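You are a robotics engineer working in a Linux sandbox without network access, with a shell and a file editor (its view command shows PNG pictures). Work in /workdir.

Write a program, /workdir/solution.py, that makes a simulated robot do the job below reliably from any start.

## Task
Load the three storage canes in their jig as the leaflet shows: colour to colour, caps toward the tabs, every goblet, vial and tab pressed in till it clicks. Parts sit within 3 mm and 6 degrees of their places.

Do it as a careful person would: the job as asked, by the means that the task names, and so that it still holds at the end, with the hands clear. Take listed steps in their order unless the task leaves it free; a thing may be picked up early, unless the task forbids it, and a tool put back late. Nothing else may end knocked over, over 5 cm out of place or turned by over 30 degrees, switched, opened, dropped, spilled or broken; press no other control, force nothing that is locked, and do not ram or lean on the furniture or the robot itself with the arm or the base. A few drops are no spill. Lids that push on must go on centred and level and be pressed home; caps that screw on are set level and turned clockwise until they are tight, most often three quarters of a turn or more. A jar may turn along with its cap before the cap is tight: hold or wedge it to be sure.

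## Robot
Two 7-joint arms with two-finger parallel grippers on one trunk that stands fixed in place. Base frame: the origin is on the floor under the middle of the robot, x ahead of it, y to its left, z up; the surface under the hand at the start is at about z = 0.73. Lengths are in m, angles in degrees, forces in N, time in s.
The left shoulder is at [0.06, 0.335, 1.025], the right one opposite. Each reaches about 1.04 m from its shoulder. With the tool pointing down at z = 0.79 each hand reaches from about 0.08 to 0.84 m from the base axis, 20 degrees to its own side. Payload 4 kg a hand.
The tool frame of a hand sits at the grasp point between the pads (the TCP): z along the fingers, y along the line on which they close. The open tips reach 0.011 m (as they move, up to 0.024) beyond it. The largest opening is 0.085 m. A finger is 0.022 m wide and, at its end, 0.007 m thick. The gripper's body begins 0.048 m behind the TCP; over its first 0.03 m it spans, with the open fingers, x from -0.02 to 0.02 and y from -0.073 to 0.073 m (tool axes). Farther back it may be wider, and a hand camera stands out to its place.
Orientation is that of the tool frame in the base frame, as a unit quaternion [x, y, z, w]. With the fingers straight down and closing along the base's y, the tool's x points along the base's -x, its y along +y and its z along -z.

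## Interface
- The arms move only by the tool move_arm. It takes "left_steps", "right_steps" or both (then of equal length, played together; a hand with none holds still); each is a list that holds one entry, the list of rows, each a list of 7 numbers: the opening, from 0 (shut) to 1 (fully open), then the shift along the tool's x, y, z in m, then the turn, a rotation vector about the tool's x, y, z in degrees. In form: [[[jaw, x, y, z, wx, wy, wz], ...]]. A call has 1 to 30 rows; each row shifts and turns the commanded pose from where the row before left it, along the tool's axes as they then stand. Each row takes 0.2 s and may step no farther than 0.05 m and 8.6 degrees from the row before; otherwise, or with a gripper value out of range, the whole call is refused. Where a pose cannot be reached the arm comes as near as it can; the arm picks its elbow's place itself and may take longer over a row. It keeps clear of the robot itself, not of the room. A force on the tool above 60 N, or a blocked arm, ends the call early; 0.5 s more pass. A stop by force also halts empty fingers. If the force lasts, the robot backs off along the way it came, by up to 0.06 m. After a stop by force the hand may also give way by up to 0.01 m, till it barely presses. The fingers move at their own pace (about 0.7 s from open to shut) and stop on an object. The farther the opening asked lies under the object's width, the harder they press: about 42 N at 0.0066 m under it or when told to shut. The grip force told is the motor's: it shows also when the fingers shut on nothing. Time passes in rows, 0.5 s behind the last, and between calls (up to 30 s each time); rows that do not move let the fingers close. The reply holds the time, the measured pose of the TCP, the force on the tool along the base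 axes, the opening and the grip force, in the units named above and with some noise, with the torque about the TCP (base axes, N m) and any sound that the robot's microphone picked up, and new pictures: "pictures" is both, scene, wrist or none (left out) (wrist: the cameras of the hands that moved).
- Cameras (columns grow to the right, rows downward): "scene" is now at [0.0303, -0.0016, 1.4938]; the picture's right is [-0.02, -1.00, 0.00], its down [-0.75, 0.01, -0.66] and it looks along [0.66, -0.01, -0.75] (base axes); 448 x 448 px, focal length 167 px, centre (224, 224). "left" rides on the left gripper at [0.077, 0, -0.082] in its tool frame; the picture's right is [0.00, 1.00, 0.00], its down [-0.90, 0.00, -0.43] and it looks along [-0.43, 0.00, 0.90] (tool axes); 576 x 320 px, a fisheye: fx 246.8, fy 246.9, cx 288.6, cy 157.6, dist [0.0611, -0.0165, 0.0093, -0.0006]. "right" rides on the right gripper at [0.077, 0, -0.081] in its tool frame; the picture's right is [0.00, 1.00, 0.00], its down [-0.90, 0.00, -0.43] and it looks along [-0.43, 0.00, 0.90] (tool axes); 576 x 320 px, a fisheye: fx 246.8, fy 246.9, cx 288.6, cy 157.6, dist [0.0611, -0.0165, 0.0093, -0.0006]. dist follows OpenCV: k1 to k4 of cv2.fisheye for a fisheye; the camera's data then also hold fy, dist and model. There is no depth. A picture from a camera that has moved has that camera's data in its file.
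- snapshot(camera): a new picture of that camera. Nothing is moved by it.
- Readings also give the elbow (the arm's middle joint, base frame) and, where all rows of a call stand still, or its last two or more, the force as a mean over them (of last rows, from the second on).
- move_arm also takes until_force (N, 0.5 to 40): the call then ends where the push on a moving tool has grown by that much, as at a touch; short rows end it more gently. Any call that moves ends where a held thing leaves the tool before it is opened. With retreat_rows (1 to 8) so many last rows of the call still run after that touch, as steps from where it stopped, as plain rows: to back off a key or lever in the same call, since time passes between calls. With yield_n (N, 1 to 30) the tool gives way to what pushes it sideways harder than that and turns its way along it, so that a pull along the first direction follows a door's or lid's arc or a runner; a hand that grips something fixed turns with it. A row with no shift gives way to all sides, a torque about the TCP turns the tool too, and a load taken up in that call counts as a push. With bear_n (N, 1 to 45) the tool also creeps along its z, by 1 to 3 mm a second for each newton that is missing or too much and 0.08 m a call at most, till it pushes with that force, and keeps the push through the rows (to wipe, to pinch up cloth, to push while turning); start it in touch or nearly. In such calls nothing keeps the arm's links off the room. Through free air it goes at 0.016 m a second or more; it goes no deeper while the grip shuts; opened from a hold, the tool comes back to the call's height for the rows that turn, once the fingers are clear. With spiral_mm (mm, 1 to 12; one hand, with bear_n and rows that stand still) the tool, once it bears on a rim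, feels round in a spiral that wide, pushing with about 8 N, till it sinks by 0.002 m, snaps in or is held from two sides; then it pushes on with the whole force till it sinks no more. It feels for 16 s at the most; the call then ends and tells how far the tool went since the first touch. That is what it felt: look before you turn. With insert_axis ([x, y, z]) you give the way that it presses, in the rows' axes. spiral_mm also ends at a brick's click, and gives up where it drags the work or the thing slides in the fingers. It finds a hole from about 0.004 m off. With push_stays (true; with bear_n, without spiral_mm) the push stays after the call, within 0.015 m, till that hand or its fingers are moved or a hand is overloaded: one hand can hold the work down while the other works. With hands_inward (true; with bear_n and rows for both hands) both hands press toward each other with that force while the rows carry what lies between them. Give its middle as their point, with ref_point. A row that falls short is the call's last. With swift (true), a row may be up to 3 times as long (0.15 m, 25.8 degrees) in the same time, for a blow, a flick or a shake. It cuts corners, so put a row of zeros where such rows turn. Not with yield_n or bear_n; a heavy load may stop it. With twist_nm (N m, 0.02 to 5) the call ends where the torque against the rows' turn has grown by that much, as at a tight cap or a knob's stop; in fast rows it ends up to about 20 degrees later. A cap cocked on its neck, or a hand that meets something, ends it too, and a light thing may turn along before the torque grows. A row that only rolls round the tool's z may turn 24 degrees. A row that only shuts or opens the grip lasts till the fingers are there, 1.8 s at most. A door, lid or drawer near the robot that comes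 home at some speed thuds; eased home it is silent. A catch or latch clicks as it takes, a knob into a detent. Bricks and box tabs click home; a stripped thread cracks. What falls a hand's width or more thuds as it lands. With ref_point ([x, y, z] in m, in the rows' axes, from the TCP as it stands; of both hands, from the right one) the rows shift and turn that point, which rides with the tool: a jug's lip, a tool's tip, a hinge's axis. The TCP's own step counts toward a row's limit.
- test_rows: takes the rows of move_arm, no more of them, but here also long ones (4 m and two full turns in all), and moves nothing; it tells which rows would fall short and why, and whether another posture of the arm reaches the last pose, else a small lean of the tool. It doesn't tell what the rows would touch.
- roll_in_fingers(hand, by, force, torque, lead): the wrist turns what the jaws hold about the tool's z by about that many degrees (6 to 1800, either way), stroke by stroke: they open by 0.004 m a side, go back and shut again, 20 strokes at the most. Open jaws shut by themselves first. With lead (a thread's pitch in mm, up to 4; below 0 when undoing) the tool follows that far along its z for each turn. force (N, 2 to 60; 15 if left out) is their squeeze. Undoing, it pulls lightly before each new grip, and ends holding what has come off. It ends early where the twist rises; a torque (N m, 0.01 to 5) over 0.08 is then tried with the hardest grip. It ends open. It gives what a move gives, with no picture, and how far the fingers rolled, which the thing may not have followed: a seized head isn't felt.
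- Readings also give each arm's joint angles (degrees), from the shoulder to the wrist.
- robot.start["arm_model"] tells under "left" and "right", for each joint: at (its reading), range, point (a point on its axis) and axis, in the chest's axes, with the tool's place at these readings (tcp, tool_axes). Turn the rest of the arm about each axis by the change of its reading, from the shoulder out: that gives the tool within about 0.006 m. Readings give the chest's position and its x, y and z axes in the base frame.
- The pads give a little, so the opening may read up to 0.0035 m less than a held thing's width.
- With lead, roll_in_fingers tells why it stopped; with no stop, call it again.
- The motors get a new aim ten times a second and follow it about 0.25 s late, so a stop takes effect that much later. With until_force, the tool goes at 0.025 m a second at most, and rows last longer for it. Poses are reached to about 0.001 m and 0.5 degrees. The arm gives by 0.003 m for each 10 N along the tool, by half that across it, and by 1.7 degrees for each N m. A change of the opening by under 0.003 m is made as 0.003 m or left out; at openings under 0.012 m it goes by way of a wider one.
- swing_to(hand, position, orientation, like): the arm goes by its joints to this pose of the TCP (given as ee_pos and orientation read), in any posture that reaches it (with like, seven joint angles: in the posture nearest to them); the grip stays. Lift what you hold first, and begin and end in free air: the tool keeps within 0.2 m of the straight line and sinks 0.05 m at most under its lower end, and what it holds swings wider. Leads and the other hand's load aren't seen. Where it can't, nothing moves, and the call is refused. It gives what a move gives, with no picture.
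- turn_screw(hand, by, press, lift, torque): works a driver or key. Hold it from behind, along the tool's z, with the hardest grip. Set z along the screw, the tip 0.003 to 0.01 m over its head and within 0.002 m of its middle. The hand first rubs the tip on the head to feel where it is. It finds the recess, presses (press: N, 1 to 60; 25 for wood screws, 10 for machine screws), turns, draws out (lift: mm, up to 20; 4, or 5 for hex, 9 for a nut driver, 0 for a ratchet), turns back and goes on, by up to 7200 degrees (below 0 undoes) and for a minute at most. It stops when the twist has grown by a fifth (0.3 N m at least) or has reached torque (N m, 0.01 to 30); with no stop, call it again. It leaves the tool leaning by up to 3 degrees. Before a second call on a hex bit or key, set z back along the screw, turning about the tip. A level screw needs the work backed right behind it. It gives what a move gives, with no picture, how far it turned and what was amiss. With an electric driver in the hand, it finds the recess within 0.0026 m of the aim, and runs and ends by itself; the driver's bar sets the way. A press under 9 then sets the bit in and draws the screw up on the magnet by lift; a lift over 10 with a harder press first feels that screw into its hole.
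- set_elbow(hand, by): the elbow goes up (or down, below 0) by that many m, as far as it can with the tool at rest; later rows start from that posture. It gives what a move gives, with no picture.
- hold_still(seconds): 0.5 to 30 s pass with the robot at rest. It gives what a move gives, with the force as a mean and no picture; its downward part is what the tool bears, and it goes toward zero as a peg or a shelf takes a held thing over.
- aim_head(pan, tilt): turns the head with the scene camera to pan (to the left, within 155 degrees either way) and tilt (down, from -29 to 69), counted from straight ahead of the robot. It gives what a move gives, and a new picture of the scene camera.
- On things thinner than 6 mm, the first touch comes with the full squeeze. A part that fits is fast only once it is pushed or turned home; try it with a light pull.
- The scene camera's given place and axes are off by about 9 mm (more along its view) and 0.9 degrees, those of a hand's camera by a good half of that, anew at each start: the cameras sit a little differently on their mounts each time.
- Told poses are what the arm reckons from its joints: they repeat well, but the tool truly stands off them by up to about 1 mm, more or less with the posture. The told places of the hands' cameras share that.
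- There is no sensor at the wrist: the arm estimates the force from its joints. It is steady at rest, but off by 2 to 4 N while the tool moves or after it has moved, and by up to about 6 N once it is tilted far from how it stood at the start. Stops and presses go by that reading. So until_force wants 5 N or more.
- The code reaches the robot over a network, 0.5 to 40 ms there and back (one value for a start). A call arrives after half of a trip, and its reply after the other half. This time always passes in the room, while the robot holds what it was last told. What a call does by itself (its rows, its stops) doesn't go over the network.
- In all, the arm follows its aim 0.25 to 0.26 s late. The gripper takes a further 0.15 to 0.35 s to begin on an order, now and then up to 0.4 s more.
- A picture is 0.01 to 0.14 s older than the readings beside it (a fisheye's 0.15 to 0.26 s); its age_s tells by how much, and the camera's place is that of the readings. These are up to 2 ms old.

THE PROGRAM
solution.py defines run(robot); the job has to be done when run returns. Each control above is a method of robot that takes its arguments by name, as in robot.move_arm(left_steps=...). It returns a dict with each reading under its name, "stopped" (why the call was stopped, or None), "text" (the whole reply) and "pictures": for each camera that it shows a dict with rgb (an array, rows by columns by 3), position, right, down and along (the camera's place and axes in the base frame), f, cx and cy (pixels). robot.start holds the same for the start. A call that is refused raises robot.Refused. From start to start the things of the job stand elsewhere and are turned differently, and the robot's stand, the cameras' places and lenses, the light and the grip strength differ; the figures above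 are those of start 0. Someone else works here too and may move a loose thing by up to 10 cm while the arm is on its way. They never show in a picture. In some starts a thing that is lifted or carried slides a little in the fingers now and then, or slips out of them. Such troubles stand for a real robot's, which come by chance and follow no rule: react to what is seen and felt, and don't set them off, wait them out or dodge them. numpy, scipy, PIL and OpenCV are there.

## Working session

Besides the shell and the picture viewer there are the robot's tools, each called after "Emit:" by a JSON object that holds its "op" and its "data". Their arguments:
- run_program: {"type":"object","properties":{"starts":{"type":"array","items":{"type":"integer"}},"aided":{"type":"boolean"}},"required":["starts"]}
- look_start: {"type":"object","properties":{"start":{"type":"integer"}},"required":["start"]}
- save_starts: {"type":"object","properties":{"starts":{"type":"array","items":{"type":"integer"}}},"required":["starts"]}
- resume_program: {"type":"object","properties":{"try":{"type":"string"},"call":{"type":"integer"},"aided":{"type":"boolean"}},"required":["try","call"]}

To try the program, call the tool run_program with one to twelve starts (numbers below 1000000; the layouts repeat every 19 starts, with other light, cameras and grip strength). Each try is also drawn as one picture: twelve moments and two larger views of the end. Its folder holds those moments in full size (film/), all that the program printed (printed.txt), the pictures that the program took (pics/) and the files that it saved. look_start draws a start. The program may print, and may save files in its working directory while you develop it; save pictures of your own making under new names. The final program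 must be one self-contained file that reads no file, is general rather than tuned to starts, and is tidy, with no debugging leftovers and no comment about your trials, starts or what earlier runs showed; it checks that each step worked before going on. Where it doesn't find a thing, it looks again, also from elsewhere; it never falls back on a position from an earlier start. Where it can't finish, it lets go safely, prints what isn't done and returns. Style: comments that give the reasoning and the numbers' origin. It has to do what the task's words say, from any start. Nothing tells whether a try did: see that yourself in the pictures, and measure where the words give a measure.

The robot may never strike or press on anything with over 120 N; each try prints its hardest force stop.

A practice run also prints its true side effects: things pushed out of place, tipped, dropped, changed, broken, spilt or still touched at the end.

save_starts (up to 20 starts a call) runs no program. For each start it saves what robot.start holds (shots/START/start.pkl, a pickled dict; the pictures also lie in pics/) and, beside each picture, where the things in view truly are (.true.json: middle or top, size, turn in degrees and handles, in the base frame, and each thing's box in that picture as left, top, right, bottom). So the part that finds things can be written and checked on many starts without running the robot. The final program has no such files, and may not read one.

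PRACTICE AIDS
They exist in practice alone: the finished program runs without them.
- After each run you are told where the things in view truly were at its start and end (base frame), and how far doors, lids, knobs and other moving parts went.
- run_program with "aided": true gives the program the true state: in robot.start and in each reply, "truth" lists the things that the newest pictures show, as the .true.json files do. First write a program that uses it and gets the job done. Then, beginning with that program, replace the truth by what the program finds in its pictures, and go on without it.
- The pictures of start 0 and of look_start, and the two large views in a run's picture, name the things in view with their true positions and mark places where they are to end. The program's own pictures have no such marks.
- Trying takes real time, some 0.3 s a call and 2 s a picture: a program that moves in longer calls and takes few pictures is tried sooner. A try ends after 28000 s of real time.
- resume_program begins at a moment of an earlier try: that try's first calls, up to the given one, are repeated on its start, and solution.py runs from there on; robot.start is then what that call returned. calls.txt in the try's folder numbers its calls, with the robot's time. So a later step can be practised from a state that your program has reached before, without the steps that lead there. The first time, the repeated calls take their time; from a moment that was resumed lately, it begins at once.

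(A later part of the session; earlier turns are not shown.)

```bash
cd /workdir && cat dev/src/g_grasps.py dev/src/h_bench.py
```

```text
# ---------------------------------------------------------------- planning grasps
# Costs are rough marks for the risk of a move: 0 for a grasp in the open, 4 for a second handling.

PAD = 11 * MM               # half a finger's width
LEAST_GAP = 0.8 * MM        # about the error of a fitted pose
RELEASE = 10 * MM           # by which the jaws open to let a seated part go


class Obstacles:
    """A scene as a hand from above meets it: all below a thing counts as that thing."""

    def __init__(self, scene):
        self.planes, boxes = [], []
        for shape, frame in scene:
            for solid in shape.solids:
                planes, corners = solid.planes @ inverse(frame), apply(frame, solid.corners)
                planes = planes[planes[:, 2] > -0.3]
                # A gap above a surface counts threefold: a touch from above is felt and harmless.
                self.planes.append(planes * (1 + 2 * planes[:, 2:3] ** 4))
                boxes.append((corners.min(0) - Z, corners.max(0)))
        self.low, self.high = np.array(boxes).transpose(1, 0, 2)

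    def clearance(self, points, limit=5 * MM):
        """How near each row of points comes to anything, up to a limit."""
        flat = points.reshape(-1, 3)
        gaps = np.full(len(flat), limit)
        low, high = self.low - limit, self.high + limit
        for k in np.flatnonzero(((low < flat.max(0)) & (high > flat.min(0))).all(1)):
            near = np.flatnonzero(flat[:, 2] < high[k, 2])
            for axis in (0, 1):
                near = near[(flat[near, axis] > low[k, axis]) & (flat[near, axis] < high[k, axis])]
            depth = (self.planes[k][:, :3] @ flat[near].T + self.planes[k][:, 3:]).max(0)
            gaps[near] = np.minimum(gaps[near], depth)
        return gaps.reshape(points.shape[:-1]).min(-1)

    def cost(self, points):
        gap = self.clearance(points)
        return np.where(gap < LEAST_GAP, np.inf, 3 * ramp(gap, 4 * MM, LEAST_GAP) ** 2)


@functools.lru_cache(maxsize=None)
def finger_sweep(width, opening):
    """Points in the tool's frame on the undersides of all that the fingers cross as they shut."""
    inner, outer, across = width / 2, opening / 2, np.linspace(-PAD, PAD, 9)
    points = [(x, y, 0) for x in across for y in np.linspace(inner, outer + 7.2 * MM, 7)]
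    points += [(x, outer + y * MM, -6.3 * MM) for x in across for y in (10.5, 13.5)]
    points += [(x, y, z * MM) for x in (-PAD, PAD) for z in (-6.3, -13, -21, -30)
               for y in np.linspace(inner, outer + 13.5 * MM, 5)]
    points = np.array(points) + fingertip(width) * Z
    return np.vstack([points, points * (1, -1, 1)])


def hand_body(opening):
    """Points of the hand behind its pads."""
    points = hand_points(round(opening / MM))
    return points[points[:, 2] < -12 * MM]


# A way to pinch a part, in its frame and in mm: a pose between the two contacts with y along the
# closing line and z pointing into the part; the part's width there; points that the pads should
# cover and how many make a full hold; the pads' shifts along x and depths along z to try; its
# cost; whether the part can be seated when held so.
Pinch = collections.namedtuple("Pinch", "frame width contacts full offsets dips cost seats")
# The tool's pose as the jaws start to shut, and its pose in the part's frame once they have.
Grasp = collections.namedtuple("Grasp", "cost tool grip width opening seats")


def pinch_frame(point, closing, down):
    return pose(np.array(point) * MM, np.column_stack([np.cross(closing, down), closing, down]))


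def patch(xs, zs):
    return np.array([(x, 0, z) for x in xs for z in zs]) * MM


def lowest(up, *axes):
    """Of some axes and their opposites, the one that points down most."""
    return max([sign * axis for axis in axes for sign in (1, -1)], key=lambda axis: -axis @ up)


def tube_pinches(part, up):
    half = round(part.shape.corners[:, 0].max() / MM)
    offsets = np.linspace(-half, half, 15).round()
    level = unit(np.cross(up, X))
    down = np.cross(level, X)
    for roll in (0, 10, -10, 20, -20, 30, -30):
        yield Pinch(turn(X, roll) @ pinch_frame((0, 0, 0), level, down), 2 * RADIUS,
                    patch(range(-half, half + 1), [0]), 19, offsets, (4.5, 3, 1.8),
                    (roll / 22) ** 2, True)
    if part.kind == "vial":     # it also fits between the jaws end to end, up to 25 degrees askew
        for skew in (0, 8, -8, 16, -16, 25, -25):
            c, s = math.cos(math.radians(skew)), math.sin(math.radians(skew))
            spots = np.array([-1, 1]) * (half * abs(s) - RADIUS * c) if skew else range(-4, 5, 2)
            yield Pinch(pinch_frame((0, 0, 0), c * X + s * level, down),
                        round(2 * half * c + 2 * RADIUS * abs(s)), patch(spots, [0]), len(spots),
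                        range(-10, 11, 2), (4.5, 3, 1.8), 1 + (skew / 25) ** 2, False)


def tab_pinches(part, up):
    for k, closing in enumerate(np.eye(3)):
        frame = pinch_frame((0, 0, 0), closing, lowest(up, *np.delete(np.eye(3), k, 0)))
        face = (np.abs(frame[:3, [0, 2]]).T @ TAB_SIZE - 2) / 2
        yield Pinch(frame, TAB_SIZE[k], patch(*(np.linspace(-h, h, 5) for h in face)), 14,
                    range(-10, 11, 2), (5, 3.5, 2, 0, -2), 0, k == 1)


def cane_pinches(part, up):
    """Across a pair of clips, or along a clip: held so, the cane can be rolled upright."""
    for x in CLIPS[1:]:
        cost = (x / 65) ** 2        # the cane's weight twists a grip away from its middle
        yield Pinch(pinch_frame((x, 0, 6.4), Y, lowest(up, Z)), 16.4,
                    patch((-4, 0, 4), range(-6, 7, 2)), 15, (0, 5, -5), (7, 5, 2, -1, -2.5), cost, True)
        for down in (-Z, Y, -Y):
            frame = pinch_frame((x, 0, 6.4), X, down)
            clips = np.array([(x, y, z) for y in (-7.5, 7.5) for z in np.arange(0.5, 13, 1.5)]) * MM
            yield Pinch(frame, 10, apply(inverse(frame), clips), 10, range(-15, 16, 3),
                        (7, 4, 2, 0, -3), cost + 0.3, True)


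PINCHES = {"cane": cane_pinches, "goblet": tube_pinches, "vial": tube_pinches, "tab": tab_pinches}
# The room left beside a part for either finger, in mm, and its cost.
SLACKS = np.array([(6, 6, 0), (4, 4, 0.2), (2.5, 2.5, 0.8), (1.3, 1.3, 2.2), (2, 6, 1), (6, 2, 1),
                   (1.2, 4, 2), (4, 1.2, 2), (1.2, 10, 2.5), (10, 1.2, 2.5)])


def grasps_at(part, pinch, lean, obstacles):
    """The grasps along one pinch at one lean that hold the part and leave the fingers free."""
    width, tilt = pinch.width * MM, turn(Y, lean)
    openings = width + SLACKS[:, :2].sum(1) * MM
    asides = np.outer(SLACKS[:, 0] - SLACKS[:, 1], Y) * MM / 2
    sweeps = np.array([finger_sweep(width, opening) for opening in openings]) + asides[:, None]
    held = []
    for offset, dip in itertools.product(pinch.offsets, pinch.dips):
        # The pads' lowest corner goes as deep as the dip.
        tips = pose((offset * MM, 0, dip * MM - PAD * abs(tilt[2, 0]))) @ tilt
        x, _, z = apply(inverse(tips), pinch.contacts).T
        hold = min(1, ramp(np.minimum(PAD - np.abs(x), -z), 0, 3 * MM).sum() / pinch.full)
        if hold > 0.2:
            held.append((5 * (1 - hold) ** 2 + (offset / 40) ** 2, pinch.seats and hold > 0.5,
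                         pinch.frame @ tips @ pose(-fingertip(width) * Z)))
    if not held:
        return
    costs = obstacles.cost(np.array([apply(part.frame @ grip, sweeps) for *_, grip in held]))
    for (cost, seats, grip), options in zip(held, costs + SLACKS[:, 2]):
        k = options.argmin()
        tool = part.frame @ grip @ pose(asides[k])
        # A grasp like one that has failed is likely to fail again.
        cost += options[k] + sum(3 for failed in part.failures
                                 if abs(failed[:3, 1] @ tool[:3, 1]) > 0.97
                                 and np.linalg.norm(failed[:3, 3] - tool[:3, 3]) < 7 * MM)
        if cost < np.inf:
            for flip in (np.eye(4), turn(Z, 180)):
                yield Grasp(cost, tool @ flip, grip @ flip, width, openings[k], seats)


def free_grasps(part, obstacles):
    """All grasps of a part as it lies, the cheapest first; dear ones are worked out on demand."""
    groups, waiting = [], []
    for pinch, lean in itertools.product(PINCHES[part.kind](part, part.frame[2, :3]),
                                         range(-50, 51, 10)):
        axes = (part.frame @ pinch.frame @ turn(Y, lean))[:3, :3]
        slant = angle_between(axes[:, 2], -Z)
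        if slant < 52 and abs(axes[2, 1]) < 0.65:
            groups.append((pinch.cost + (slant / 45) ** 2, pinch, lean))
    for least, pinch, lean in [*sorted(groups, key=lambda group: group[0]), (np.inf, None, 0)]:
        waiting.sort(key=lambda grasp: -grasp.cost)
        while waiting and waiting[-1].cost <= least:
            yield waiting.pop()
        if pinch:
            waiting += [grasp._replace(cost=grasp.cost + least)
                        for grasp in grasps_at(part, pinch, lean, obstacles)]


def backed_off(tool, distance=0.03):
    return tool @ pose(-distance * Z)


def wrist_cost(side, start, tool):
    """The cost of rolling the wrist from an angle to where a pose needs it: 9 s for a half turn."""
    joints = joints_for(side, tool, 15)
    return (0, start) if joints is None else (abs(joints[6] - start) / 225, joints[6])


def free_spots(origin, scene, part):
    """Free places on the bench before the jig, within reach of both arms; the roomiest first."""
    grid = level_grid((-0.26, -0.16), (-0.11, 0.21), 0.02, 0).reshape(-1, 3) + origin
    things = np.vstack([apply(frame, shape.skin) for shape, frame in scene
                        if shape not in (BENCH, FURNITURE, ODDMENTS)])
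    length = part.shape.corners[:, 0].max()
    line = np.outer(np.linspace(-length, length, 25), Y)
    room = cKDTree(things[:, :2]).query((grid[:, None] + line)[..., :2])[0].min(1)
    merit = np.minimum(room, 0.06) - 0.1 * np.linalg.norm(grid[:, :2] - (0.45, -0.03), axis=1)
    spots = []
    for k in np.argsort(-merit):
        if room[k] > 0.02 and all(np.linalg.norm(grid[k, :2] - spot) > 0.05 for spot in spots):
            spots.append(grid[k, :2])
    return spots[:3]


# A handling: who takes a part how, and the part's pose when it is let go, in its seat or not.
Plan = collections.namedtuple("Plan", "cost side grasp end seated")
# The tool's poses at the start and finish of a drag, and the part's pose after it.
Drag = collections.namedtuple("Drag", "cost side start finish end")


class Planner:
    """Plans one handling of a part: into its seat if it can be, else to a better place.

    Without a seat, the part is only to be put out of the way.
    """

    def __init__(self, room, scene, part, seat):
        self.room, self.obstacles, self.part, self.seat = room, Obstacles(scene), part, seat
        self.spots = free_spots(room.origin, scene, part)
        self.out_of_reach = set()

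    def reaches(self, side, tool, opening, load=NO_LOAD):
        """Whether an arm can go down to a pose from above, with the rest of the hand free."""
        key = side, *tool[:3, 1:3].round(1).flat, *tool[:3, 3].round(2)
        if key not in self.out_of_reach:
            room, points = self.room, riding_points(opening, load)
            if (room.posture(side, tool, points, margin=3 * MM) is not None
                    and all(room.posture(side, room.hover_over(low, opening), points) is not None
                            for low in (tool, backed_off(tool)))
                    and self.obstacles.clearance(apply(tool, hand_body(opening))) > 4 * MM):
                return True
            self.out_of_reach.add(key)
        return False

    def into_seat(self, side, grasp):
        """The cost and the part's pose for seating it, or None. A tube may go in at any roll."""
        if self.seat is None or not grasp.seats:
            return None
        ends = [self.seat, self.seat @ turn(Z, 180)] if self.part.kind == "tab" else [self.seat]
        if self.part.kind in ("goblet", "vial"):
            level = -math.degrees(math.atan(grasp.grip[2, 1] / (grasp.grip[1, 1] + 1e-9)))
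            level += 180 * ((turn(X, level) @ grasp.grip)[2, 2] > 0)
            ends = [self.seat @ turn(X, level + roll) for roll in (0, 7, -7, 14, -14)]
        for end in ends:
            tool = end @ grasp.grip
            slant = angle_between(tool[:3, 2], -Z)
            if slant < (36 if self.part.kind == "cane" else 23):
                cost = self.obstacles.cost(apply(tool, finger_sweep(grasp.width, grasp.width + RELEASE)))
                if cost < np.inf and self.reaches(side, tool, grasp.width + RELEASE, self.load(grasp)):
                    return cost + (slant / 18) ** 2, end
        return None

    def load(self, grasp):
        return apply(inverse(grasp.grip), self.part.shape.corners)

    def tipped(self):
        """Orientations to let the part go in, each with the cost of what is then still to do.

        A hand leans 55 degrees at most. From 20 degrees short of a face, a tab or cane drops onto
        that face; one that lies upside down gets there by way of its side.
        """
        axes = pose(axes=self.part.frame[:3, :3])
        if self.part.kind in ("goblet", "vial"):
            level = laid((0, 0, 0), heading(axes[:3, 0])) @ inverse(along((0, 0, 0), axes[:3, 0])) @ axes
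            return [(level @ turn(X, roll), abs(roll) / 30) for roll in (0, 10, -10, 20, -20)]
        off = angle_between(axes[:3, 2], Z)
        upright = turn(unit(np.cross(axes[:3, 2], Z)), off) @ axes
        if off > 150:
            upright = laid((0, 0, 0), heading(axes[:3, 0]))
        pivots = [X] if self.part.kind == "cane" else [X, Y]
        rolls = [(0, 0), (8, 0.3), (15, 0.5), (20, 0.8)]
        if off > 115:
            rolls += [(90, 4), (98, 4.3), (105, 4.5), (112, 5)]
        ways = [(upright @ turn(pivot, sign * roll), cost)
                for roll, cost in rolls for pivot in pivots for sign in (1, -1)]
        return ways + [(axes, 5 + 4 * (off > 115))] * (off > 20)

    def onto_bench(self, side, grasp):
        """The cost and the part's pose for laying it on a free spot, turned for its next handling."""
        part = self.part
        sweep = apply(grasp.grip, finger_sweep(grasp.width, grasp.opening))
        for axes, cost in self.tipped:
            slant = angle_between(axes[:3, :3] @ grasp.grip[:3, 2], -Z)
            rest = -(part.shape.corners @ axes[2, :3]).min()
            fall = max(0, -(sweep @ axes[2, :3]).min() - rest + 0.5 * MM)     # if the fingers land first
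            if fall > 3 * MM or slant > 55.5:
                continue
            # Lengthwise like the seats; a tab that is still to be tipped with its label to the right.
            lying = part.kind == "tab" and 45 < angle_between(axes[:3, 2], Z) < 135
            now = heading(axes[:3, 2 if lying else 0])
            extras = (0, 180) if part.kind == "cane" else (0, 45, -45, 180, 90, -90)
< truncated lines 290-291 >
...) @ axes
                if self.reaches(side, end @ grasp.grip, grasp.opening, self.load(grasp)):
                    awkward = 0 if part.kind == "tab" and not lying else abs(extra) / 90
                    return 4 + cost + fall / MM / 2 + awkward + (slant / 70) ** 2, end
        return None

    def best(self, arms):
        """The cheapest plan, or None; of two arms, the first is preferred."""
        best = Plan(np.inf, None, None, None, False)
        upright = self.part.kind in ("goblet", "vial") or self.part.frame[2, 2] > 0.1
        least = 0 if self.seat is not None and upright else 4
        for grasp in free_grasps(self.part, self.obstacles):
            if grasp.cost + least >= best.cost:
                break
            for rank, arm in enumerate(arms):
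                cost, wrist = wrist_cost(arm.side, arm.joints[6], grasp.tool)
                cost += grasp.cost + 0.7 * rank
                if cost + least >= best.cost or not self.reaches(arm.side, grasp.tool, grasp.opening):
                    continue
                result = self.into_seat(arm.side, grasp)
                seated = result is not None
                if not seated and cost + 4 < best.cost:
                    result = self.onto_bench(arm.side, grasp)
                if result:
                    cost += result[0] + wrist_cost(arm.side, wrist, result[1] @ grasp.grip)[0]
                    if cost < best.cost:
                        best = Plan(cost, arm.side, grasp, result[1], seated)
        return best if best.grasp else None

    def drag(self, sides):
        """For a part hemmed in: the best way for shut fingertips to press on its top and move it.

        A tube that is moved sideways rolls, and so goes half as far as the fingers.
        """
        part, best = self.part, None
        level = laid(part.frame[:3, 3], heading(part.frame[:3, 1]) - 90)
        skin = apply(part.frame, part.shape.skin)
        tips = finger_sweep(0.0, 0.0)
        rolls = part.kind in ("goblet", "vial")
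        for x, y in ((0, 7), (0, -7), (0, 10), (0, -10), (0, 15), (0, -15),
                     (15, 0), (-15, 0), (30, 0), (-30, 0)):
            shift = level[:3, :3] @ (x, y, 0) * MM
            # Raised a little, the part is clear of what it lies on, and meets only what bars its way.
            if min(self.obstacles.clearance(skin + share * shift + 2 * MM * Z) for share in (0.5, 1)) < 0:
                continue
            moved = Part(part.kind, part.colour, shifted(part.frame, shift))
            grasp = next(free_grasps(moved, self.obstacles), None)
            cost = math.hypot(x, y) / 10 + (x != 0) + (grasp.cost if grasp else np.inf)
            if cost >= (best.cost if best else np.inf):
                continue
            lead = shift / 2 if rolls and y else np.zeros(3)
            half = part.shape.corners[:, 0].max()
            for share, yaw, side in itertools.product((0, 0.35, -0.35, 0.7, -0.7), (90, -90, 0, 180), sides):
                spot = apply(part.frame, share * half * X)
                spot[2] = skin[np.linalg.norm((skin - spot)[:, :2], axis=1) < PAD, 2].max() + fingertip(0.0)
                start = shifted(pose(spot, level[:3, :3]), -lead) @ turn(Z, yaw) @ DOWN
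                finish = shifted(start, shift + 2 * lead)
                if all(self.obstacles.clearance(apply(tool, tips)) > LEAST_GAP
                       and self.reaches(side, tool, 0.0) for tool in (start, finish)):
                    best = Drag(cost, side, start, finish, moved.frame)
                    break
        return best


# ---------------------------------------------------------------- keeping track of the bench

# A place to fill: its part's kind and colour, and the part's x and z on the cane in mm.
Seat = collections.namedtuple("Seat", "kind colour x z")
# The leaflet's steps; within one, the order is free.
STEPS = [[Seat("cane", colour, 0, 0) for colour in COLOURS],
         [Seat("goblet", colour, -87.7, 8.2) for colour in COLOURS],
         *([Seat("vial", colour, x, 8.2) for x in (-11, 41, 93)] for colour in COLOURS),
         [Seat("tab", colour, 131.2, 10.5) for colour in COLOURS]]
SEATS = [seat for step in STEPS for seat in step]

PARKED = {"left": laid((0.36, 0.55, 1.05), 180) @ DOWN, "right": laid((0.38, -0.37, 1.05), 180) @ DOWN}
# Points to look at (x, y from the jig's middle) and the hand's yaw. The jig is seen with the
# hand turned three ways, which tells the camera's own errors from the jig's place.
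JIG_STATIONS = {"right": [(0, -0.02, 90), (0, 0.12, 90), (0, 0, 180), (0, 0.02, -90), (0, -0.12, -90)],
                "left": [(0, 0.02, 90), (0, 0.15, 90), (0, 0.08, 180), (0, 0.12, -90)]}
BENCH_STATIONS = {"right": [(0.13, 0.06), (0.13, -0.08), (0.14, -0.22), (0.2, -0.35),
                            (-0.16, -0.35), (-0.16, -0.22), (-0.16, -0.08), (-0.16, 0.06)],
                  "left": [(0.14, 0.2), (0.2, 0.34), (0.14, 0.48),
                           (-0.16, 0.48), (-0.16, 0.34), (-0.16, 0.2)]}
CLOSE = 0.17        # the camera's height for a close look: 0.7 mm a pixel, the fingertips 65 mm up
# How far a fixed thing may seem off from another posture of the arm, in mm and degrees.
POSTURE_SPREAD = spread((1.5, 1.5, 1), 0.3)


def other_side(side):
    return "left" if side == "right" else "right"


class Bench:
    """What is known of the bench, and the looking that keeps it up to date."""

    def __init__(self, robot):
        self.robot = robot
        self.arms = {side: Arm(robot, side) for side in ("right", "left")}
        self.working = self.jig = self.room = None
        self.fixed, self.fixtures = [], {}      # the furniture; the poses of the jig and the trays
        self.loose, self.seated = [], {}

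    def scene(self, without=None):
        parts = [*self.loose, *self.seated.values()]
        return [*self.fixed, *self.fixtures.items(), *(part.item for part in parts if part is not without)]

    def seat_pose(self, seat):
        return self.jig @ pose(np.array([seat.x, RAIL_Y[seat.colour], RAIL_TOP + seat.z]) * MM)

    def on_jig(self, part):
        """Whether a part reaches over the jig's plate, to where fingers will have to work."""
        local = apply(inverse(self.jig) @ part.frame, part.shape.skin)
        return bool((np.abs(local[:, :2]) < (165 * MM, 70 * MM)).all(1).any())

    def park(self, side):
        return self.arms[side].travel(self.room, PARKED[side])

    def take(self, side):
        """An arm to work with; the other one is parked out of its way first."""
        if self.working != side:
            self.park(other_side(side))
            self.working = side
        return self.arms[side]

    def viewpoint(self, side, target, yaw, distance):
        """A tool pose that has a point in the clear middle of its picture, or None.

        The point lies 15 degrees off the fingers' direction, seen from the camera at
        (77, 0, -82) mm. Out of reach, the hand leans toward its shoulder or the open bench.
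        """
        upright = turn(Z, yaw) @ DOWN @ pose((0.27 * distance - 0.077, 0, 0.082 - distance))
        for lean in (0, 10, 20, 30, 40):
            for toward in (SHOULDER[side], self.jig[:3, 3] - 0.2 * X):
                tool = pose(target) @ turn(unit(np.cross(Z, toward - target)), lean) @ upright
                tool = shifted(tool, Z * 0.7 * distance * (1 - math.cos(math.radians(lean))))
                if self.room.posture(side, tool, riding_points(FULL_OPENING), True) is not None:
                    return tool
        return None

    def pictures(self, side, tools):
        arm = self.take(side)
        return [arm.look() for tool in tools if tool is not None and arm.travel(self.room, tool)]

    def look_at(self, side, stations, distance):
        return self.pictures(side, [self.viewpoint(side, self.jig[:3, 3] + (x, y, 0), yaw, distance)
                                    for x, y, yaw in stations])

    def set_jig(self, jig):
        self.jig, self.room, self.fixtures[JIG] = jig, Room(jig), jig
        self.fixed = [(shape, pose(jig[:3, 3])) for shape in (FURNITURE, BENCH, ODDMENTS)]

    def locate_jig(self):
        """Finds the jig roughly, if need be from higher up. Tells whether it is found."""
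        views = [View(self.robot.start["pictures"][side], arm.camera, arm.width)
                 for side, arm in self.arms.items()]
        for offset in (0.08 * Z, 0.06 * X, None):
            jig = find_jig(views)
            if jig is not None:
                self.set_jig(jig)
                return True
            if offset is not None:
                for arm in self.arms.values():
                    arm.move_by(offset, until_force=10)
                views = [arm.look() for arm in self.arms.values()]
        return False

    def calibrate(self, side):
        """Fits one camera to the jig; the right arm's reckoning is the common one. Gives the views."""
        arm = self.arms[side]
        for distance in (0.22, 0.25, 0.19):
            views = self.look_at(side, JIG_STATIONS[side], distance)
            jig = calibrate(arm.camera, self.jig, views) if views else None
            if jig is not None:
                if side == "right":
                    self.set_jig(jig)
                else:
                    arm.camera.base = self.jig @ inverse(jig)
                    arm.aim = arm.camera.base @ arm.aim
                return views
        return None

    def survey(self, first=False):
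        """Looks over the whole bench and finds all loose parts and trays anew."""
        views = []
        for side in self.arms:
            near = self.calibrate(side) if first else self.look_at(side, JIG_STATIONS[side], 0.22)
            if near is None:
                return False
            views += near + self.look_at(side, [(x, y, -90) for x, y in BENCH_STATIONS[side]], 0.27)
        wanted = collections.Counter(seat[:2] for seat in SEATS if seat not in self.seated)
        low, high = self.jig[:2, 3] + BENCH_LOW, self.jig[:2, 3] + BENCH_HIGH
        self.loose, self.fixtures = [], {JIG: self.jig}
        self.loose = find_parts(views, low, high, self.scene(), wanted)
        self.fixtures.update(find_trays(views, low, high, self.scene()))
        return True

    def close_views(self, side, part, yaw):
        """Three close pictures round a part, at about a yaw; along it if it is a cane."""
        def tools(yaw):
            if part.kind == "cane":
                targets = apply(part.frame, np.array([(-90, 30, 0), (0, -30, 0), (90, 30, 0)]) * MM)
            else:
                aside = 95 if part.kind == "tab" else 65    # a tab's sides tell where its label is
                targets = apply(laid(part.frame[:3, 3], yaw),
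                                np.array([(25, aside, 0), (-45, 0, 0), (25, -aside, 0)]) * MM)
            return [self.viewpoint(side, target, yaw, CLOSE) for target in targets]

        def leaning(tools):
            return sum(90 if tool is None else angle_between(tool[:3, 2], -Z) for tool in tools)

        choice = tools(yaw)
        if leaning(choice) > 35:
            choice = min([choice, *map(tools, (-90, 90, 180, 0))], key=leaning)
        return self.pictures(side, choice)

    def refit(self, part, views):
        """Fits a part to close views, or finds it anew in them. Tells whether it is there."""
        if not views:
            return False
        scene = self.scene(part)
        frame, quality = best_fit(part, part.frame, views, scene)
        if quality < 0.6:
            middle, reach = part.frame[:2, 3], 0.16 + part.shape.corners[:, 0].max()
            for found in find_parts(views, middle - reach, middle + reach, scene,
                                    {(part.kind, part.colour): 1}):
                if found.quality > quality:
                    frame, quality = found.frame, found.quality
        if quality > TRUE_FIT:
            part.frame, part.quality = frame, quality
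        return quality > TRUE_FIT

    def examine(self, side, part, yaw):
        """Measures a part and what lies round it from close by. Tells whether it is there."""
        before = part.frame
        views = self.close_views(side, part, yaw)
        if not self.refit(part, views):
            return False
        if distance_between(before, part.frame) > 0.03:     # seen only from the side so far
            views = self.close_views(side, part, yaw)
            if not self.refit(part, views):
                return False

        def near(shape, frame):
            return shape.depth(apply(inverse(frame) @ part.frame, part.shape.corners)).min() < 0.04

        for shape, frame in list(self.fixtures.items()):
            if near(shape, frame):
                start, sigma = (self.jig, POSTURE_SPREAD) if shape is JIG else (frame, TRAY_SPREAD)
                others = [item for item in self.scene() if item[0] is not shape]
                frame, quality = fit(shape, start, views, sigma, others)
                if quality > 0.3:
                    self.fixtures[shape] = frame
        for other in self.loose:
            if other is not part and near(*other.item):
                frame, quality = fit(*other.item, views, ROUGH[other.kind], self.scene(other))
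                if quality > TRUE_FIT:
                    other.frame = frame
        return True

    def search(self, side, part):
        """Looks for a part that is not where it was: round that place, then all over the bench."""
        targets = part.frame[:3, 3] + np.array([(1, 1, 0), (1, -1, 0), (-1, -1, 0), (-1, 1, 0)]) * 0.07
        targets[:, 2] = BENCH_Z
        if not self.refit(part, self.pictures(side, [self.viewpoint(side, target, -90, 0.25)
                                                     for target in targets])):
            self.survey()

    def sits(self, seat, views):
        """Whether views show a seat's part in it: within 3 mm and 6 degrees, less a margin."""
        part, place = self.seated[seat], self.seat_pose(seat)
        frame, quality = fit(part.shape, place, views, spread(2, 2), self.scene(part))
        ends = np.outer((-1, 1), part.shape.corners[:, 0].max() * X)
        miss = np.linalg.norm(apply(frame, ends) - apply(place, ends), axis=1).max()
        return (quality > TRUE_FIT and miss < 2.8 * MM
                and (seat.kind in ("goblet", "vial") or turn_between(frame, place) < 5.5))

    def inspect(self):
        """Looks at the jig and takes the parts that don't sit right, seen twice, for loose again."""
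        doubtful = list(self.seated)
        for yaw in (-90, 90):
            if doubtful:
                views = self.look_at("right", [(x, y, yaw) for x, y in (
                    (0.03, 0.1), (-0.03, 0.05), (0.03, 0), (-0.03, -0.05), (0.03, -0.1), (-0.03, -0.13))], CLOSE)
                doubtful = [seat for seat in doubtful
                            if not self.sits(seat, nearest_views(views, self.seat_pose(seat), 6))]
        self.loose += [self.seated.pop(seat) for seat in doubtful]
        return not doubtful
```

```bash
cd /workdir && cat dev/src/b_shapes.py dev/src/c_models.py dev/src/d_vision.py
```

```text
# ---------------------------------------------------------------- shapes

class Solid:
    """A convex piece of one colour, given by its corners in mm."""

    def __init__(self, corners, colour, rims=False):
        self.corners = np.asarray(corners, float) * MM
        self.colour = colour
        planes = ConvexHull(self.corners).equations
        self.planes = planes[np.unique(planes.round(6) + 0.0, axis=0, return_index=True)[1]]
        self.centre = self.corners.mean(0)
        self.radius = np.linalg.norm(self.corners - self.centre, axis=1).max()
        self.rims = rims            # its square edges border another colour, outline or not

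    def edges(self):
        """Each edge as its two ends and the normals of its two faces."""
        on_face = np.abs(self.corners @ self.planes[:, :3].T + self.planes[:, 3]) < 1e-7
        for i, j in itertools.combinations(range(len(self.planes)), 2):
            shared = self.corners[on_face[:, i] & on_face[:, j]]
            if len(shared) == 2:
                yield shared[0], shared[1], self.planes[i, :3], self.planes[j, :3]

    def depth(self, points):
        """About the distance of points from the solid; below zero inside it."""
        return (points @ self.planes[:, :3].T + self.planes[:, 3]).max(-1)


def box(x, y, z, colour, rims=False):
    return Solid(list(itertools.product(x, y, z)), colour, rims)


class Shape:
    """A rigid thing made of solids: what a camera sees of it and what a finger may hit."""

    def __init__(self, solids, spacing=1.5 * MM):
        self.solids, self.spacing = solids, spacing
        self.corners = np.vstack([solid.corners for solid in solids])

    def edge_samples(self):
        """Points on the edges, with each edge's direction, its faces' normals and rim flag."""
        rows = []
        for solid in self.solids:
            for a, b, first, second in solid.edges():
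                count = max(1, round(np.linalg.norm(b - a) / self.spacing))
                rim = solid.rims and abs(first @ second) < 0.5
                rows += [(a + (b - a) * (k + 0.5) / count, unit(b - a), first, second, rim)
                         for k in range(count)]
        return tuple(np.array(column) for column in zip(*rows))

    def skin(self):
        """Points all over the surface, close enough that no finger fits between them."""
        points = [self.corners, self.edge_samples[0]]
        for solid in self.solids:
            low, high = solid.corners.min(0), solid.corners.max(0)
            axes = [np.linspace(a, b, int((b - a) / (2 * self.spacing)) + 2)
                    for a, b in zip(low, high)]
            grid = np.stack(np.meshgrid(*axes), -1).reshape(-1, 3)
            points.append(grid[np.abs(solid.depth(grid)) < 0.3 * MM])
        points = np.vstack(points)
        return points[np.unique(np.round(points / MM), axis=0, return_index=True)[1]]

    def depth(self, points):
        return np.min([solid.depth(points) for solid in self.solids], axis=0)


def cast(scene, origin, rays):
    """Colour of what each ray meets first in a scene of (shape, pose), and that item's index."""
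    nearest = np.full(len(rays), np.inf)
    colour, owner = np.full(len(rays), NOTHING), np.full(len(rays), -1)
    for index, (shape, frame) in enumerate(scene):
        start, local = apply(inverse(frame), origin), rays @ frame[:3, :3]
        for solid in shape.solids:
            to_centre = solid.centre - start
            near = np.flatnonzero(to_centre @ to_centre - (local @ to_centre) ** 2
                                  < solid.radius ** 2)
            if not len(near):
                continue
            slope = local[near] @ solid.planes[:, :3].T
            slope[np.abs(slope) < 1e-9] = 1e-9
            reach = -(solid.planes[:, :3] @ start + solid.planes[:, 3]) / slope
            enter = np.where(slope < 0, reach, -np.inf).max(1)
            leave = np.where(slope > 0, reach, np.inf).min(1)
            hit = (enter < leave) & (enter > 0) & (enter < nearest[near])
            nearest[near[hit]], colour[near[hit]], owner[near[hit]] = enter[hit], solid.colour, index
    return colour, owner


# All sizes below are in mm and were measured in close pictures of the hand cameras.
# The jig's frame: origin on the bench under its middle, x along the rails toward
# "TABS THIS END", y away from the robot.
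RAIL_Y = {RED: -46, BLUE: 0, GREEN: 46}
RAIL_TOP, PLATE_TOP = 18, 8
CLIPS = (-120, -56, -23, 29, 81)    # along a cane, from its middle
STRIP = 2                           # thickness of a cane's strip
RADIUS = 6.2                        # of goblets and vials
TAB_SIZE = np.array([12, 16, 17])


def tube(x, colour):
    """A length of goblet or vial, along x."""
    angles = np.linspace(0, 2 * np.pi, 20, endpoint=False)
    return Solid([(end, RADIUS * math.cos(a), RADIUS * math.sin(a)) for end in x for a in angles],
                 colour, rims=True)


def pocket(end, y, colour):
    """One of a rail's two end blocks: a back wall and two cheeks, all with lead-in slopes."""
    back = [(145.6, PLATE_TOP), (145.6, 21.8), (148.7, 25.3), (157.6, 25.3), (157.6, PLATE_TOP)]
    solids = [Solid([(end * x, y + side, z) for x, z in back for side in (-10.3, 10.3)], colour)]
    cheek = [(6.4, PLATE_TOP), (6.4, 21.8), (9, 25.3), (10.3, 25.3), (10.3, PLATE_TOP)]
    for side in (-1, 1):
        solids.append(Solid([(end * x, y + side * w, z) for w, z in cheek for x in (139.5, 147)],
                            colour))
    return solids


def jig_shape():
    solids = [box((-172, 172), (-75, 75), (0, PLATE_TOP), OTHER)]
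    for colour, y in RAIL_Y.items():
        solids.append(box((-145.6, 145.6), (y - 6.3, y + 6.3), (PLATE_TOP, RAIL_TOP), DARK))
        solids += pocket(-1, y, colour) + pocket(1, y, colour)
    return Shape(solids, 2 * MM)


def cane_shape(colour):
    """Origin under the strip's middle, x toward the blade, z up between the clips."""
    solids = [box((-145, 145), (-6, 6), (0, STRIP), colour),
              box((-138.3, -137), (-6, 6), (STRIP, 12), colour),      # the goblet's foot rest
              box((130, 132.4), (-3.7, 3.7), (STRIP, 11), colour)]    # the blade for the tab
    for x, side in itertools.product(CLIPS, (-1, 1)):
        solids.append(box((x - 5, x + 5), (side * 6.7, side * 8.2), (0, 12.8), colour))
    return Shape(solids, 2 * MM)


def goblet_shape(colour):
    """Origin in the middle, x toward the white cap."""
    return Shape([tube((-47.5, 35), colour), tube((35, 47.5), OTHER)])


def vial_shape(colour):
    """Origin in the middle, x toward the coloured cap; a pink band lies near the foot."""
    return Shape([tube((10.5, 23), colour), tube((-13.6, 10.5), OTHER),
                  tube((-19.6, -13.6), PINK), tube((-23, -19.6), OTHER)])


def tab_shape(colour):
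    """Origin in the middle, x along the cane, z from the slot to the white label."""
    return Shape([box((-6, 6), (-8, 8), (-8.5, 8.5), colour),
                  box((-5, 5), (-6.5, 6.5), (8.5, 8.7), OTHER, rims=True)], 1 * MM)


def pale_topped(x, y, z):
    """A block of a tray: its top is pale and its sides lie in shade."""
    return [box(x, y, (z[0], z[1] - 0.1), OTHER), box(x, y, (z[1] - 0.1, z[1]), PALE, rims=True)]


def tray_shape(half_x, half_y, cradles, half_length, posts):
    """A plate with cradles: each a ridge along y with two posts at its left end."""
    solids = pale_topped((-half_x, half_x), (-half_y, half_y), (0, 4))
    for x, y in cradles:
        solids += pale_topped((x - 4, x + 4), (y - half_length, y + half_length), (4, 12))
        solids += [box((x + side * 6.7, x + side * 10), (y + posts - 3, y + posts + 3), (4, 20.5), OTHER)
                   for side in (-1, 1)]
    return Shape(solids, 2 * MM)


JIG = jig_shape()
# The vials' tray, the goblets' tray and the canes' rack stand loose and are only in the way.
TRAYS = (tray_shape(108, 70, [(x, 36) for x in range(-88, 89, 44)]
                    + [(x, -36) for x in range(-88, 45, 44)], 16, 12.5),
         tray_shape(64, 62, [(-44, 0), (0, 0), (44, 0)], 36, 32),
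         Shape(pale_topped((-50, 50), (-75, 75), (0, 4)) + pale_topped((-56.5, 56.5), (75, 87), (0, 12))
               + pale_topped((-56.5, 56.5), (-87, -75), (0, 12)), 2 * MM))
SHAPES = {(kind, colour): build(colour) for colour in COLOURS
          for kind, build in (("cane", cane_shape), ("goblet", goblet_shape),
                              ("vial", vial_shape), ("tab", tab_shape))}


def fingertip(opening):
    """How far the tips reach past the TCP: 57 mm links swing them back as they open."""
    return 0.0242 - 0.0525 * (1 - math.sqrt(1 - ((opening / 2 - 0.0047) / 0.057) ** 2))


@functools.lru_cache(maxsize=None)
def gripper_shape(opening_mm):
    """Fingers and palm in the tool's frame: what the hand's own camera sees of it."""
    half, tip = opening_mm / 2, fingertip(opening_mm * MM) / MM
    solids = [box((-20, 20), (-40, 40), (-100, -48), OTHER)]
    for side in (-1, 1):
        links = [(half + 1, tip - 37), (half + 14, tip - 37), (half + 33, tip - 44),
                 (65 + half / 4, -64 - half / 3), (62 + half / 4, -75 - half / 3), (5, -92)]
        solids += [box((-11, 11), (side * half, side * (half + 7.2)), (tip - 38, tip), OTHER),
                   box((-11, 11), (side * half, side * (half + 13.5)), (tip - 40, tip - 6.3), OTHER),
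                   Solid([(x, side * y, z) for y, z in links for x in (-19, 19)], OTHER)]
    return Shape(solids, 6 * MM)


# Behind the gripper: its coupling, the hand camera with its bracket, and the wrist.
WRIST = Shape([box((-58, 42), (-42, 42), (-135, -80), OTHER),
               box((40, 102), (-28, 28), (-125, -72), OTHER),
               box((-48, 88), (-48, 48), (-190, -125), OTHER),
               box((-50, 50), (-50, 50), (-300, -190), OTHER)], 12 * MM)


def leaflet(foot, y):
    """A leaflet on its stand, 310 mm long and leaning back by 29 degrees, with the room under it."""
    outline = [(foot, 0), (foot + 150, 275), (450, 275), (450, 0)]
    return Solid([(x, side, z) for x, z in outline for side in y], PRINTED)


# The fixed surroundings, from the jig's middle along the base's axes: two walls, this job's
# leaflet, and beyond the yellow line the neighbour's leaflet and rig.
FURNITURE = Shape([box((-1500, 1500), (-900, -457), (-700, 1500), OTHER),
                   box((450, 900), (-900, 1500), (-700, 1500), OTHER),
                   leaflet(230, (-212, 212)), leaflet(165, (525, 1100)),
                   box((-125, 130), (580, 1100), (0, 190), OTHER)])
BENCH = Shape([box((-360, 450), (-430, 1100), (-30, 0), OTHER)])
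# The bench's blue name plate, and the neighbour's small things just beyond the yellow line.
ODDMENTS = Shape([box((-348, -313), (-102, 102), (0, 0.3), BLUE),
                  box((-114, -60), (378, 414), (0, 22), OTHER),
                  box((-114, -40), (440, 467), (0, 20), OTHER),
                  box((-114, -38), (493, 547), (0, 24), RED),
                  box((-13, 17), (392, 422), (0, 22), OTHER),
                  box((55, 91), (392, 428), (0, 20), OTHER),
                  box((64, 92), (460, 488), (0, 17), BLUE),
                  box((-1, 25), (455, 481), (0, 58), RED),
                  box((-14, 115), (517, 575), (0, 15), PINK)], 3 * MM)
# Loose things stand no taller than this; a travelling hand keeps above it.
CLUTTER = Shape([box((-400, 450), (-460, 1100), (-50, 42), OTHER),
                 box((-130, 130), (375, 600), (0, 60), OTHER)])
BENCH_LOW, BENCH_HIGH = np.array([-0.37, -0.46]), np.array([0.42, 0.56])    # where parts can lie

# ---------------------------------------------------------------- cameras

BENCH_GREY = np.array([131, 134, 133])     # the bench's median colour over many cameras


class Camera:
    """What has been learnt of one hand's camera: its true seat on the mount and its colour cast.

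    The two arms reckon the same place up to 2 mm apart; base turns this arm's poses into common ones.
    """

    def __init__(self, picture, tool):
        self.mount = inverse(tool) @ told_place(picture)
        self.base, self.error = np.eye(4), np.eye(4)
        self.gain = np.ones(3, np.float32)


def told_place(picture):
    axes = np.column_stack([picture["right"], picture["down"], picture["along"]])
    return pose(picture["position"], Rotation.from_matrix(axes).as_matrix())


def likeness(rgb, colour):
    """How much pixels look like a colour, 0 to 1, whether in shade or in a highlight."""
    r, g, b = rgb[..., 0], rgb[..., 1], rgb[..., 2]
    total = r + g + b + 40
    if colour == RED:
        return ramp((r - np.maximum(g, b)) / total, 0.10, 0.20)
    if colour == GREEN:
        return ramp(np.minimum((g - r) / total, 2.5 * (g - b) / total), 0.05, 0.14)
    if colour == BLUE:
        return ramp(np.minimum((b - r) / total, 2.5 * (b - g) / total), 0.08, 0.17)
    if colour == PINK:
        return (ramp((r - g) / total, 0.025, 0.07) * ramp((b - g) / total, -0.04, -0.015)
                * ramp((r - g) / total, 0.28, 0.18))
    if colour == PALE:      # the trays, half again as bright as the bench, on a row of pixels
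        return ramp(total / total.max(-1, keepdims=True), 0.76, 0.92)
    return ramp(total, 420, 260)


class View:
    """One fisheye picture with the pose from which it was taken."""

    def __init__(self, picture, camera, opening):
        self.picture, self.camera, self.opening = picture, camera, opening
        self.told = told_place(picture)
        self.load = []      # what the fingers hold, once it has been measured
        self.focal = np.array([picture["f"], picture["fy"]])
        self.middle = np.array([picture["cx"], picture["cy"]])

    @property
    def tool(self):
        return self.camera.base @ self.told @ inverse(self.camera.mount)

    @property
    def place(self):
        return self.camera.base @ self.told @ self.camera.error

    @property
    def eye(self):
        return self.place[:3, 3]

    @property
    def fingers(self):
        return gripper_shape(round(self.opening / MM)), self.tool

    def rgb(self):
        return self.picture["rgb"].astype(np.float32) * self.camera.gain

    def _stretch(self, angle):
        return 1 + np.polyval(np.append(self.picture["dist"][::-1], 0), angle * angle)

    def project(self, points):
        local = apply(inverse(self.place), points)
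        radius = np.hypot(local[..., 0], local[..., 1]) + 1e-12
        angle = np.arctan2(radius, local[..., 2])
        scale = angle * self._stretch(np.minimum(angle, 1.5)) / radius
        return self.middle + self.focal * local[..., :2] * scale[..., None]

    def rays(self, pixels):
        flat = (pixels - self.middle) / self.focal
        radius = np.linalg.norm(flat, axis=-1) + 1e-12
        angle = radius
        for _ in range(6):
            angle = radius / self._stretch(np.minimum(angle, 1.5))
        local = np.concatenate([flat * (np.sin(angle) / radius)[..., None],
                                np.cos(angle)[..., None]], -1)
        return local @ self.place[:3, :3].T

    def on_level(self, pixels, height):
        """Where the rays of pixels meet a level plane."""
        rays = self.rays(pixels)
        return self.eye + rays * ((height - self.eye[2]) / np.minimum(rays[..., 2:], -1e-3))

    def within(self, pixels, margin=3):
        """Pixels inside the frame and inside the lens's circle, some 275 px in radius."""
        rows, columns = self.picture["rgb"].shape[:2]
        return ((pixels.min(-1) >= margin) & (pixels[..., 0] < columns - margin)
                & (pixels[..., 1] < rows - margin)
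                & (np.linalg.norm(pixels - self.middle, axis=-1) < 275 - margin))

    def sees(self, points, scene=()):
        """Which points lie in the picture, behind neither the fingers nor the given scene."""
        flat = points.reshape(-1, 3)
        free = cast([self.fingers, *scene], self.eye, unit(flat - self.eye))[1] < 0
        return (free & self.within(self.project(flat))).reshape(points.shape[:-1])

    def sample(self, pixels, image=None):
        """Interpolated values of the picture, or of a map of its size, at pixels."""
        image = self.rgb if image is None else image
        flat = pixels.reshape(-1, 2).astype(np.float32)
        padded = np.resize(flat, (len(flat) // 1024 + 1, 1024, 2))      # remap limits a row's length
        values = cv2.remap(image, padded, None, cv2.INTER_LINEAR)
        return values.reshape(-1, *image.shape[2:])[:len(flat)].reshape(
            pixels.shape[:-1] + image.shape[2:])

    def colours_at(self, points):
        return self.sample(self.project(points))


# ---------------------------------------------------------------- fitting shapes to pictures

def outline(view, shape, frame, scene):
    """Where a shape should show colour edges: points, pixels, outward normals, inner colours."""
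    points, tangents, first, second, rim = shape.edge_samples
    sight = apply(inverse(frame), view.eye) - points
    keep = rim | (((first * sight).sum(1) > 0) != ((second * sight).sum(1) > 0))
    points, tangents = apply(frame, points[keep]), tangents[keep] @ frame[:3, :3].T
    pixels = view.project(points)
    step = view.project(points + 1e-4 * tangents) - pixels
    normals = unit(step)[:, ::-1] * (1, -1)
    keep = view.within(pixels, 5)
    points, pixels, normals = points[keep], pixels[keep], normals[keep]

    # An edge counts where the model has one colour for 2 px on one side and another on the other.
    probes = pixels[:, None] + np.array([-2, -0.4, 0.4, 2])[:, None] * normals[:, None]
    scene = [(shape, frame), view.fingers, *view.load, *scene]
    colour, owner = (a.reshape(-1, 4) for a in cast(scene, view.eye, view.rays(probes).reshape(-1, 3)))
    colour = np.minimum(colour, OTHER)
    rank = np.where(owner == 0, colour, NOTHING)
    flip = rank[:, 2] < rank[:, 1]
    inner = np.minimum(rank[:, 1], rank[:, 2])
    keep = ((colour[:, 0] == colour[:, 1]) & (colour[:, 2] == colour[:, 3])
            & (colour[:, 1] != colour[:, 2]) & (inner < OTHER) & (owner != 1).all(1))
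    normals[flip] *= -1
    return points[keep], pixels[keep], normals[keep], inner[keep]


def find_edges(view, pixels, normals, colours, reach):
    """How far along its normal each expected edge truly lies (px), and whether it was found."""
    offsets = np.arange(-reach - 2, reach + 2.1, 0.5)
    line = pixels[:, None] + offsets[:, None] * normals[:, None]
    sideways = normals[:, None, ::-1] * (1, -1)
    profile = sum(view.sample(line + k * sideways) for k in (-0.8, 0, 0.8)) / 3
    like = np.zeros(profile.shape[:2])
    for colour in np.unique(colours):
        like[colours == colour] = likeness(profile[colours == colour], colour)

    # The colour tells which edge it is; the steepest change of the picture tells where it is.
    slope = np.linalg.norm(profile[:, 2:] - profile[:, :-2], axis=2)
    before, here, after = slope[:, 2:-4], slope[:, 3:-3], slope[:, 4:-2]
    contrast = np.maximum(like[:, :-8], like[:, 1:-7]) - like[:, 8:]
    offsets = offsets[4:-4]
    merit = np.sqrt(here) * contrast * np.exp(-0.5 * (offsets / reach) ** 2)
    merit[(here < before) | (here < after) | (contrast < 0.3)] = 0
    best = merit.argmax(1)
    rows = np.arange(len(best))
    a, b, c = before[rows, best], here[rows, best], after[rows, best]
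    peak = np.clip((c - a) / (2 * (2 * b - a - c) + 1e-6), -0.5, 0.5)
    return offsets[best] + 0.5 * peak, merit[rows, best] > 0


def edge_equations(view, shape, frame, scene, reach):
    """Found edge points, the pixel shift per metre of each, their misses, and the number sought."""
    points, pixels, normals, colours = outline(view, shape, frame, scene)
    if not len(points):
        return points, points, np.zeros(0), 0
    miss, found = find_edges(view, pixels, normals, colours, reach)
    gradient = np.stack([((view.project(points + 1e-5 * axis) - pixels) * normals).sum(1) / 1e-5
                         for axis in (X, Y, Z)], 1)
    return points[found], gradient[found], miss[found], len(points)


def motion_jacobian(points, gradient, frame):
    """Pixel shifts for a small shift and turn (m, rad) of points about a frame, in its axes."""
    return np.hstack([gradient @ frame[:3, :3],
                      np.cross(points - frame[:3, 3], gradient) @ frame[:3, :3]])


def nudge(step):
    return pose(step[:3], Rotation.from_rotvec(step[3:6]).as_matrix())


def spread(mm, degrees):
    """Standard deviations of a pose along and about its own axes, in m and rad."""
    return np.concatenate([np.broadcast_to(mm, 3) * MM, np.radians(np.broadcast_to(degrees, 3))])


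def robust_solve(jacobian, miss, sigma, moved, reach):
    """Least squares in which stray edges fade out; sigma ties the sum of steps to the start."""
    step = np.zeros(len(sigma))
    for scale in np.geomspace(max(reach / 2, 0.5), max(reach / 6, 0.35), 5):
        # Neighbouring samples share their errors, so each counts as if good to 1 px only.
        weight = 1 / (1 + ((miss - jacobian @ step) / scale) ** 2) ** 2
        step = np.linalg.solve(jacobian.T @ (jacobian * weight[:, None]) + np.diag(sigma ** -2.0),
                               jacobian.T @ (weight * miss) - moved / sigma ** 2)
    return step


def fit(shape, frame, views, sigma, scene=(), reaches=(8, 5, 3, 2), about=None):
    """Moves a shape till its outline lies on the views' edges; also gives the share that do.

    sigma tells how far it may move along and about its own axes, or those of the given pose.
    """
    moved, quality = np.zeros(6), 0.0
    pivot = np.eye(4) if about is None else inverse(frame) @ about
    for reach in reaches:
        equations = [edge_equations(view, shape, frame, scene, reach) for view in views]
        if sum(len(e[2]) for e in equations) < 8:
            return frame, 0.0
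        points, gradient, miss = (np.concatenate([e[k] for e in equations]) for k in range(3))
        jacobian = motion_jacobian(points, gradient, frame @ pivot)
        step = robust_solve(jacobian, miss, sigma, moved, reach)
        frame, moved = frame @ pivot @ nudge(step) @ inverse(pivot), moved + step
        quality = np.exp(-0.5 * ((miss - jacobian @ step) / 0.8) ** 2).sum() / sum(
            e[3] for e in equations)
    return frame, quality


def fit_jig_and_camera(camera, jig, views):
    """Fits the jig's place and the camera's seat together, from views turned different ways."""
    sigma = np.concatenate([spread((20, 20, 0.01), (0.01, 0.01, 5)), spread(8, 1)])
    moved, quality, camera.error = np.zeros(12), 0.0, np.eye(4)
    for reach in (16, 14, 10, 7, 5, 3, 3):
        rows, misses, sought = [], [], 0
        for view in views:
            points, gradient, miss, count = edge_equations(view, JIG, jig, (), reach)
            rows.append(np.hstack([motion_jacobian(points, gradient, jig),
                                   -motion_jacobian(points, gradient, view.place)]))
            misses.append(miss)
            sought += count
        jacobian, miss = np.vstack(rows), np.concatenate(misses)
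        step = robust_solve(jacobian, miss, sigma, moved, reach)
        jig, camera.error = jig @ nudge(step[:6]), camera.error @ nudge(step[6:])
        moved += step
        quality = (np.abs(miss - jacobian @ step) < 1.5).sum() / max(sought, 1)
    return quality, jig, camera.error


def calibrate(camera, jig, views):
    """The jig's pose once the camera is fitted to it; None if the two don't agree.

    Rails repeat every 46 mm and a rough pose may be 20 mm off, so the fit starts from several
    places. A true fit has over 0.65 of the edges in place, a false one under 0.5.
    """
    # The bench is some 3/4 of each picture: its grey sets the white balance and the brightness.
    pixels = np.vstack([view.picture["rgb"][20:200:4, 80:500:4].reshape(-1, 3) for view in views])
    camera.gain = (BENCH_GREY / np.median(pixels, 0)).astype(np.float32)
    fits = []
    for x, y in itertools.product((0, 14 * MM, -14 * MM), repeat=2):
        fits.append(fit_jig_and_camera(camera, jig @ pose((x, y, 0)), views))
        if fits[-1][0] > 0.65:
            break
    quality, jig, camera.error = max(fits, key=lambda result: result[0])
    return jig if quality > 0.5 else None
```

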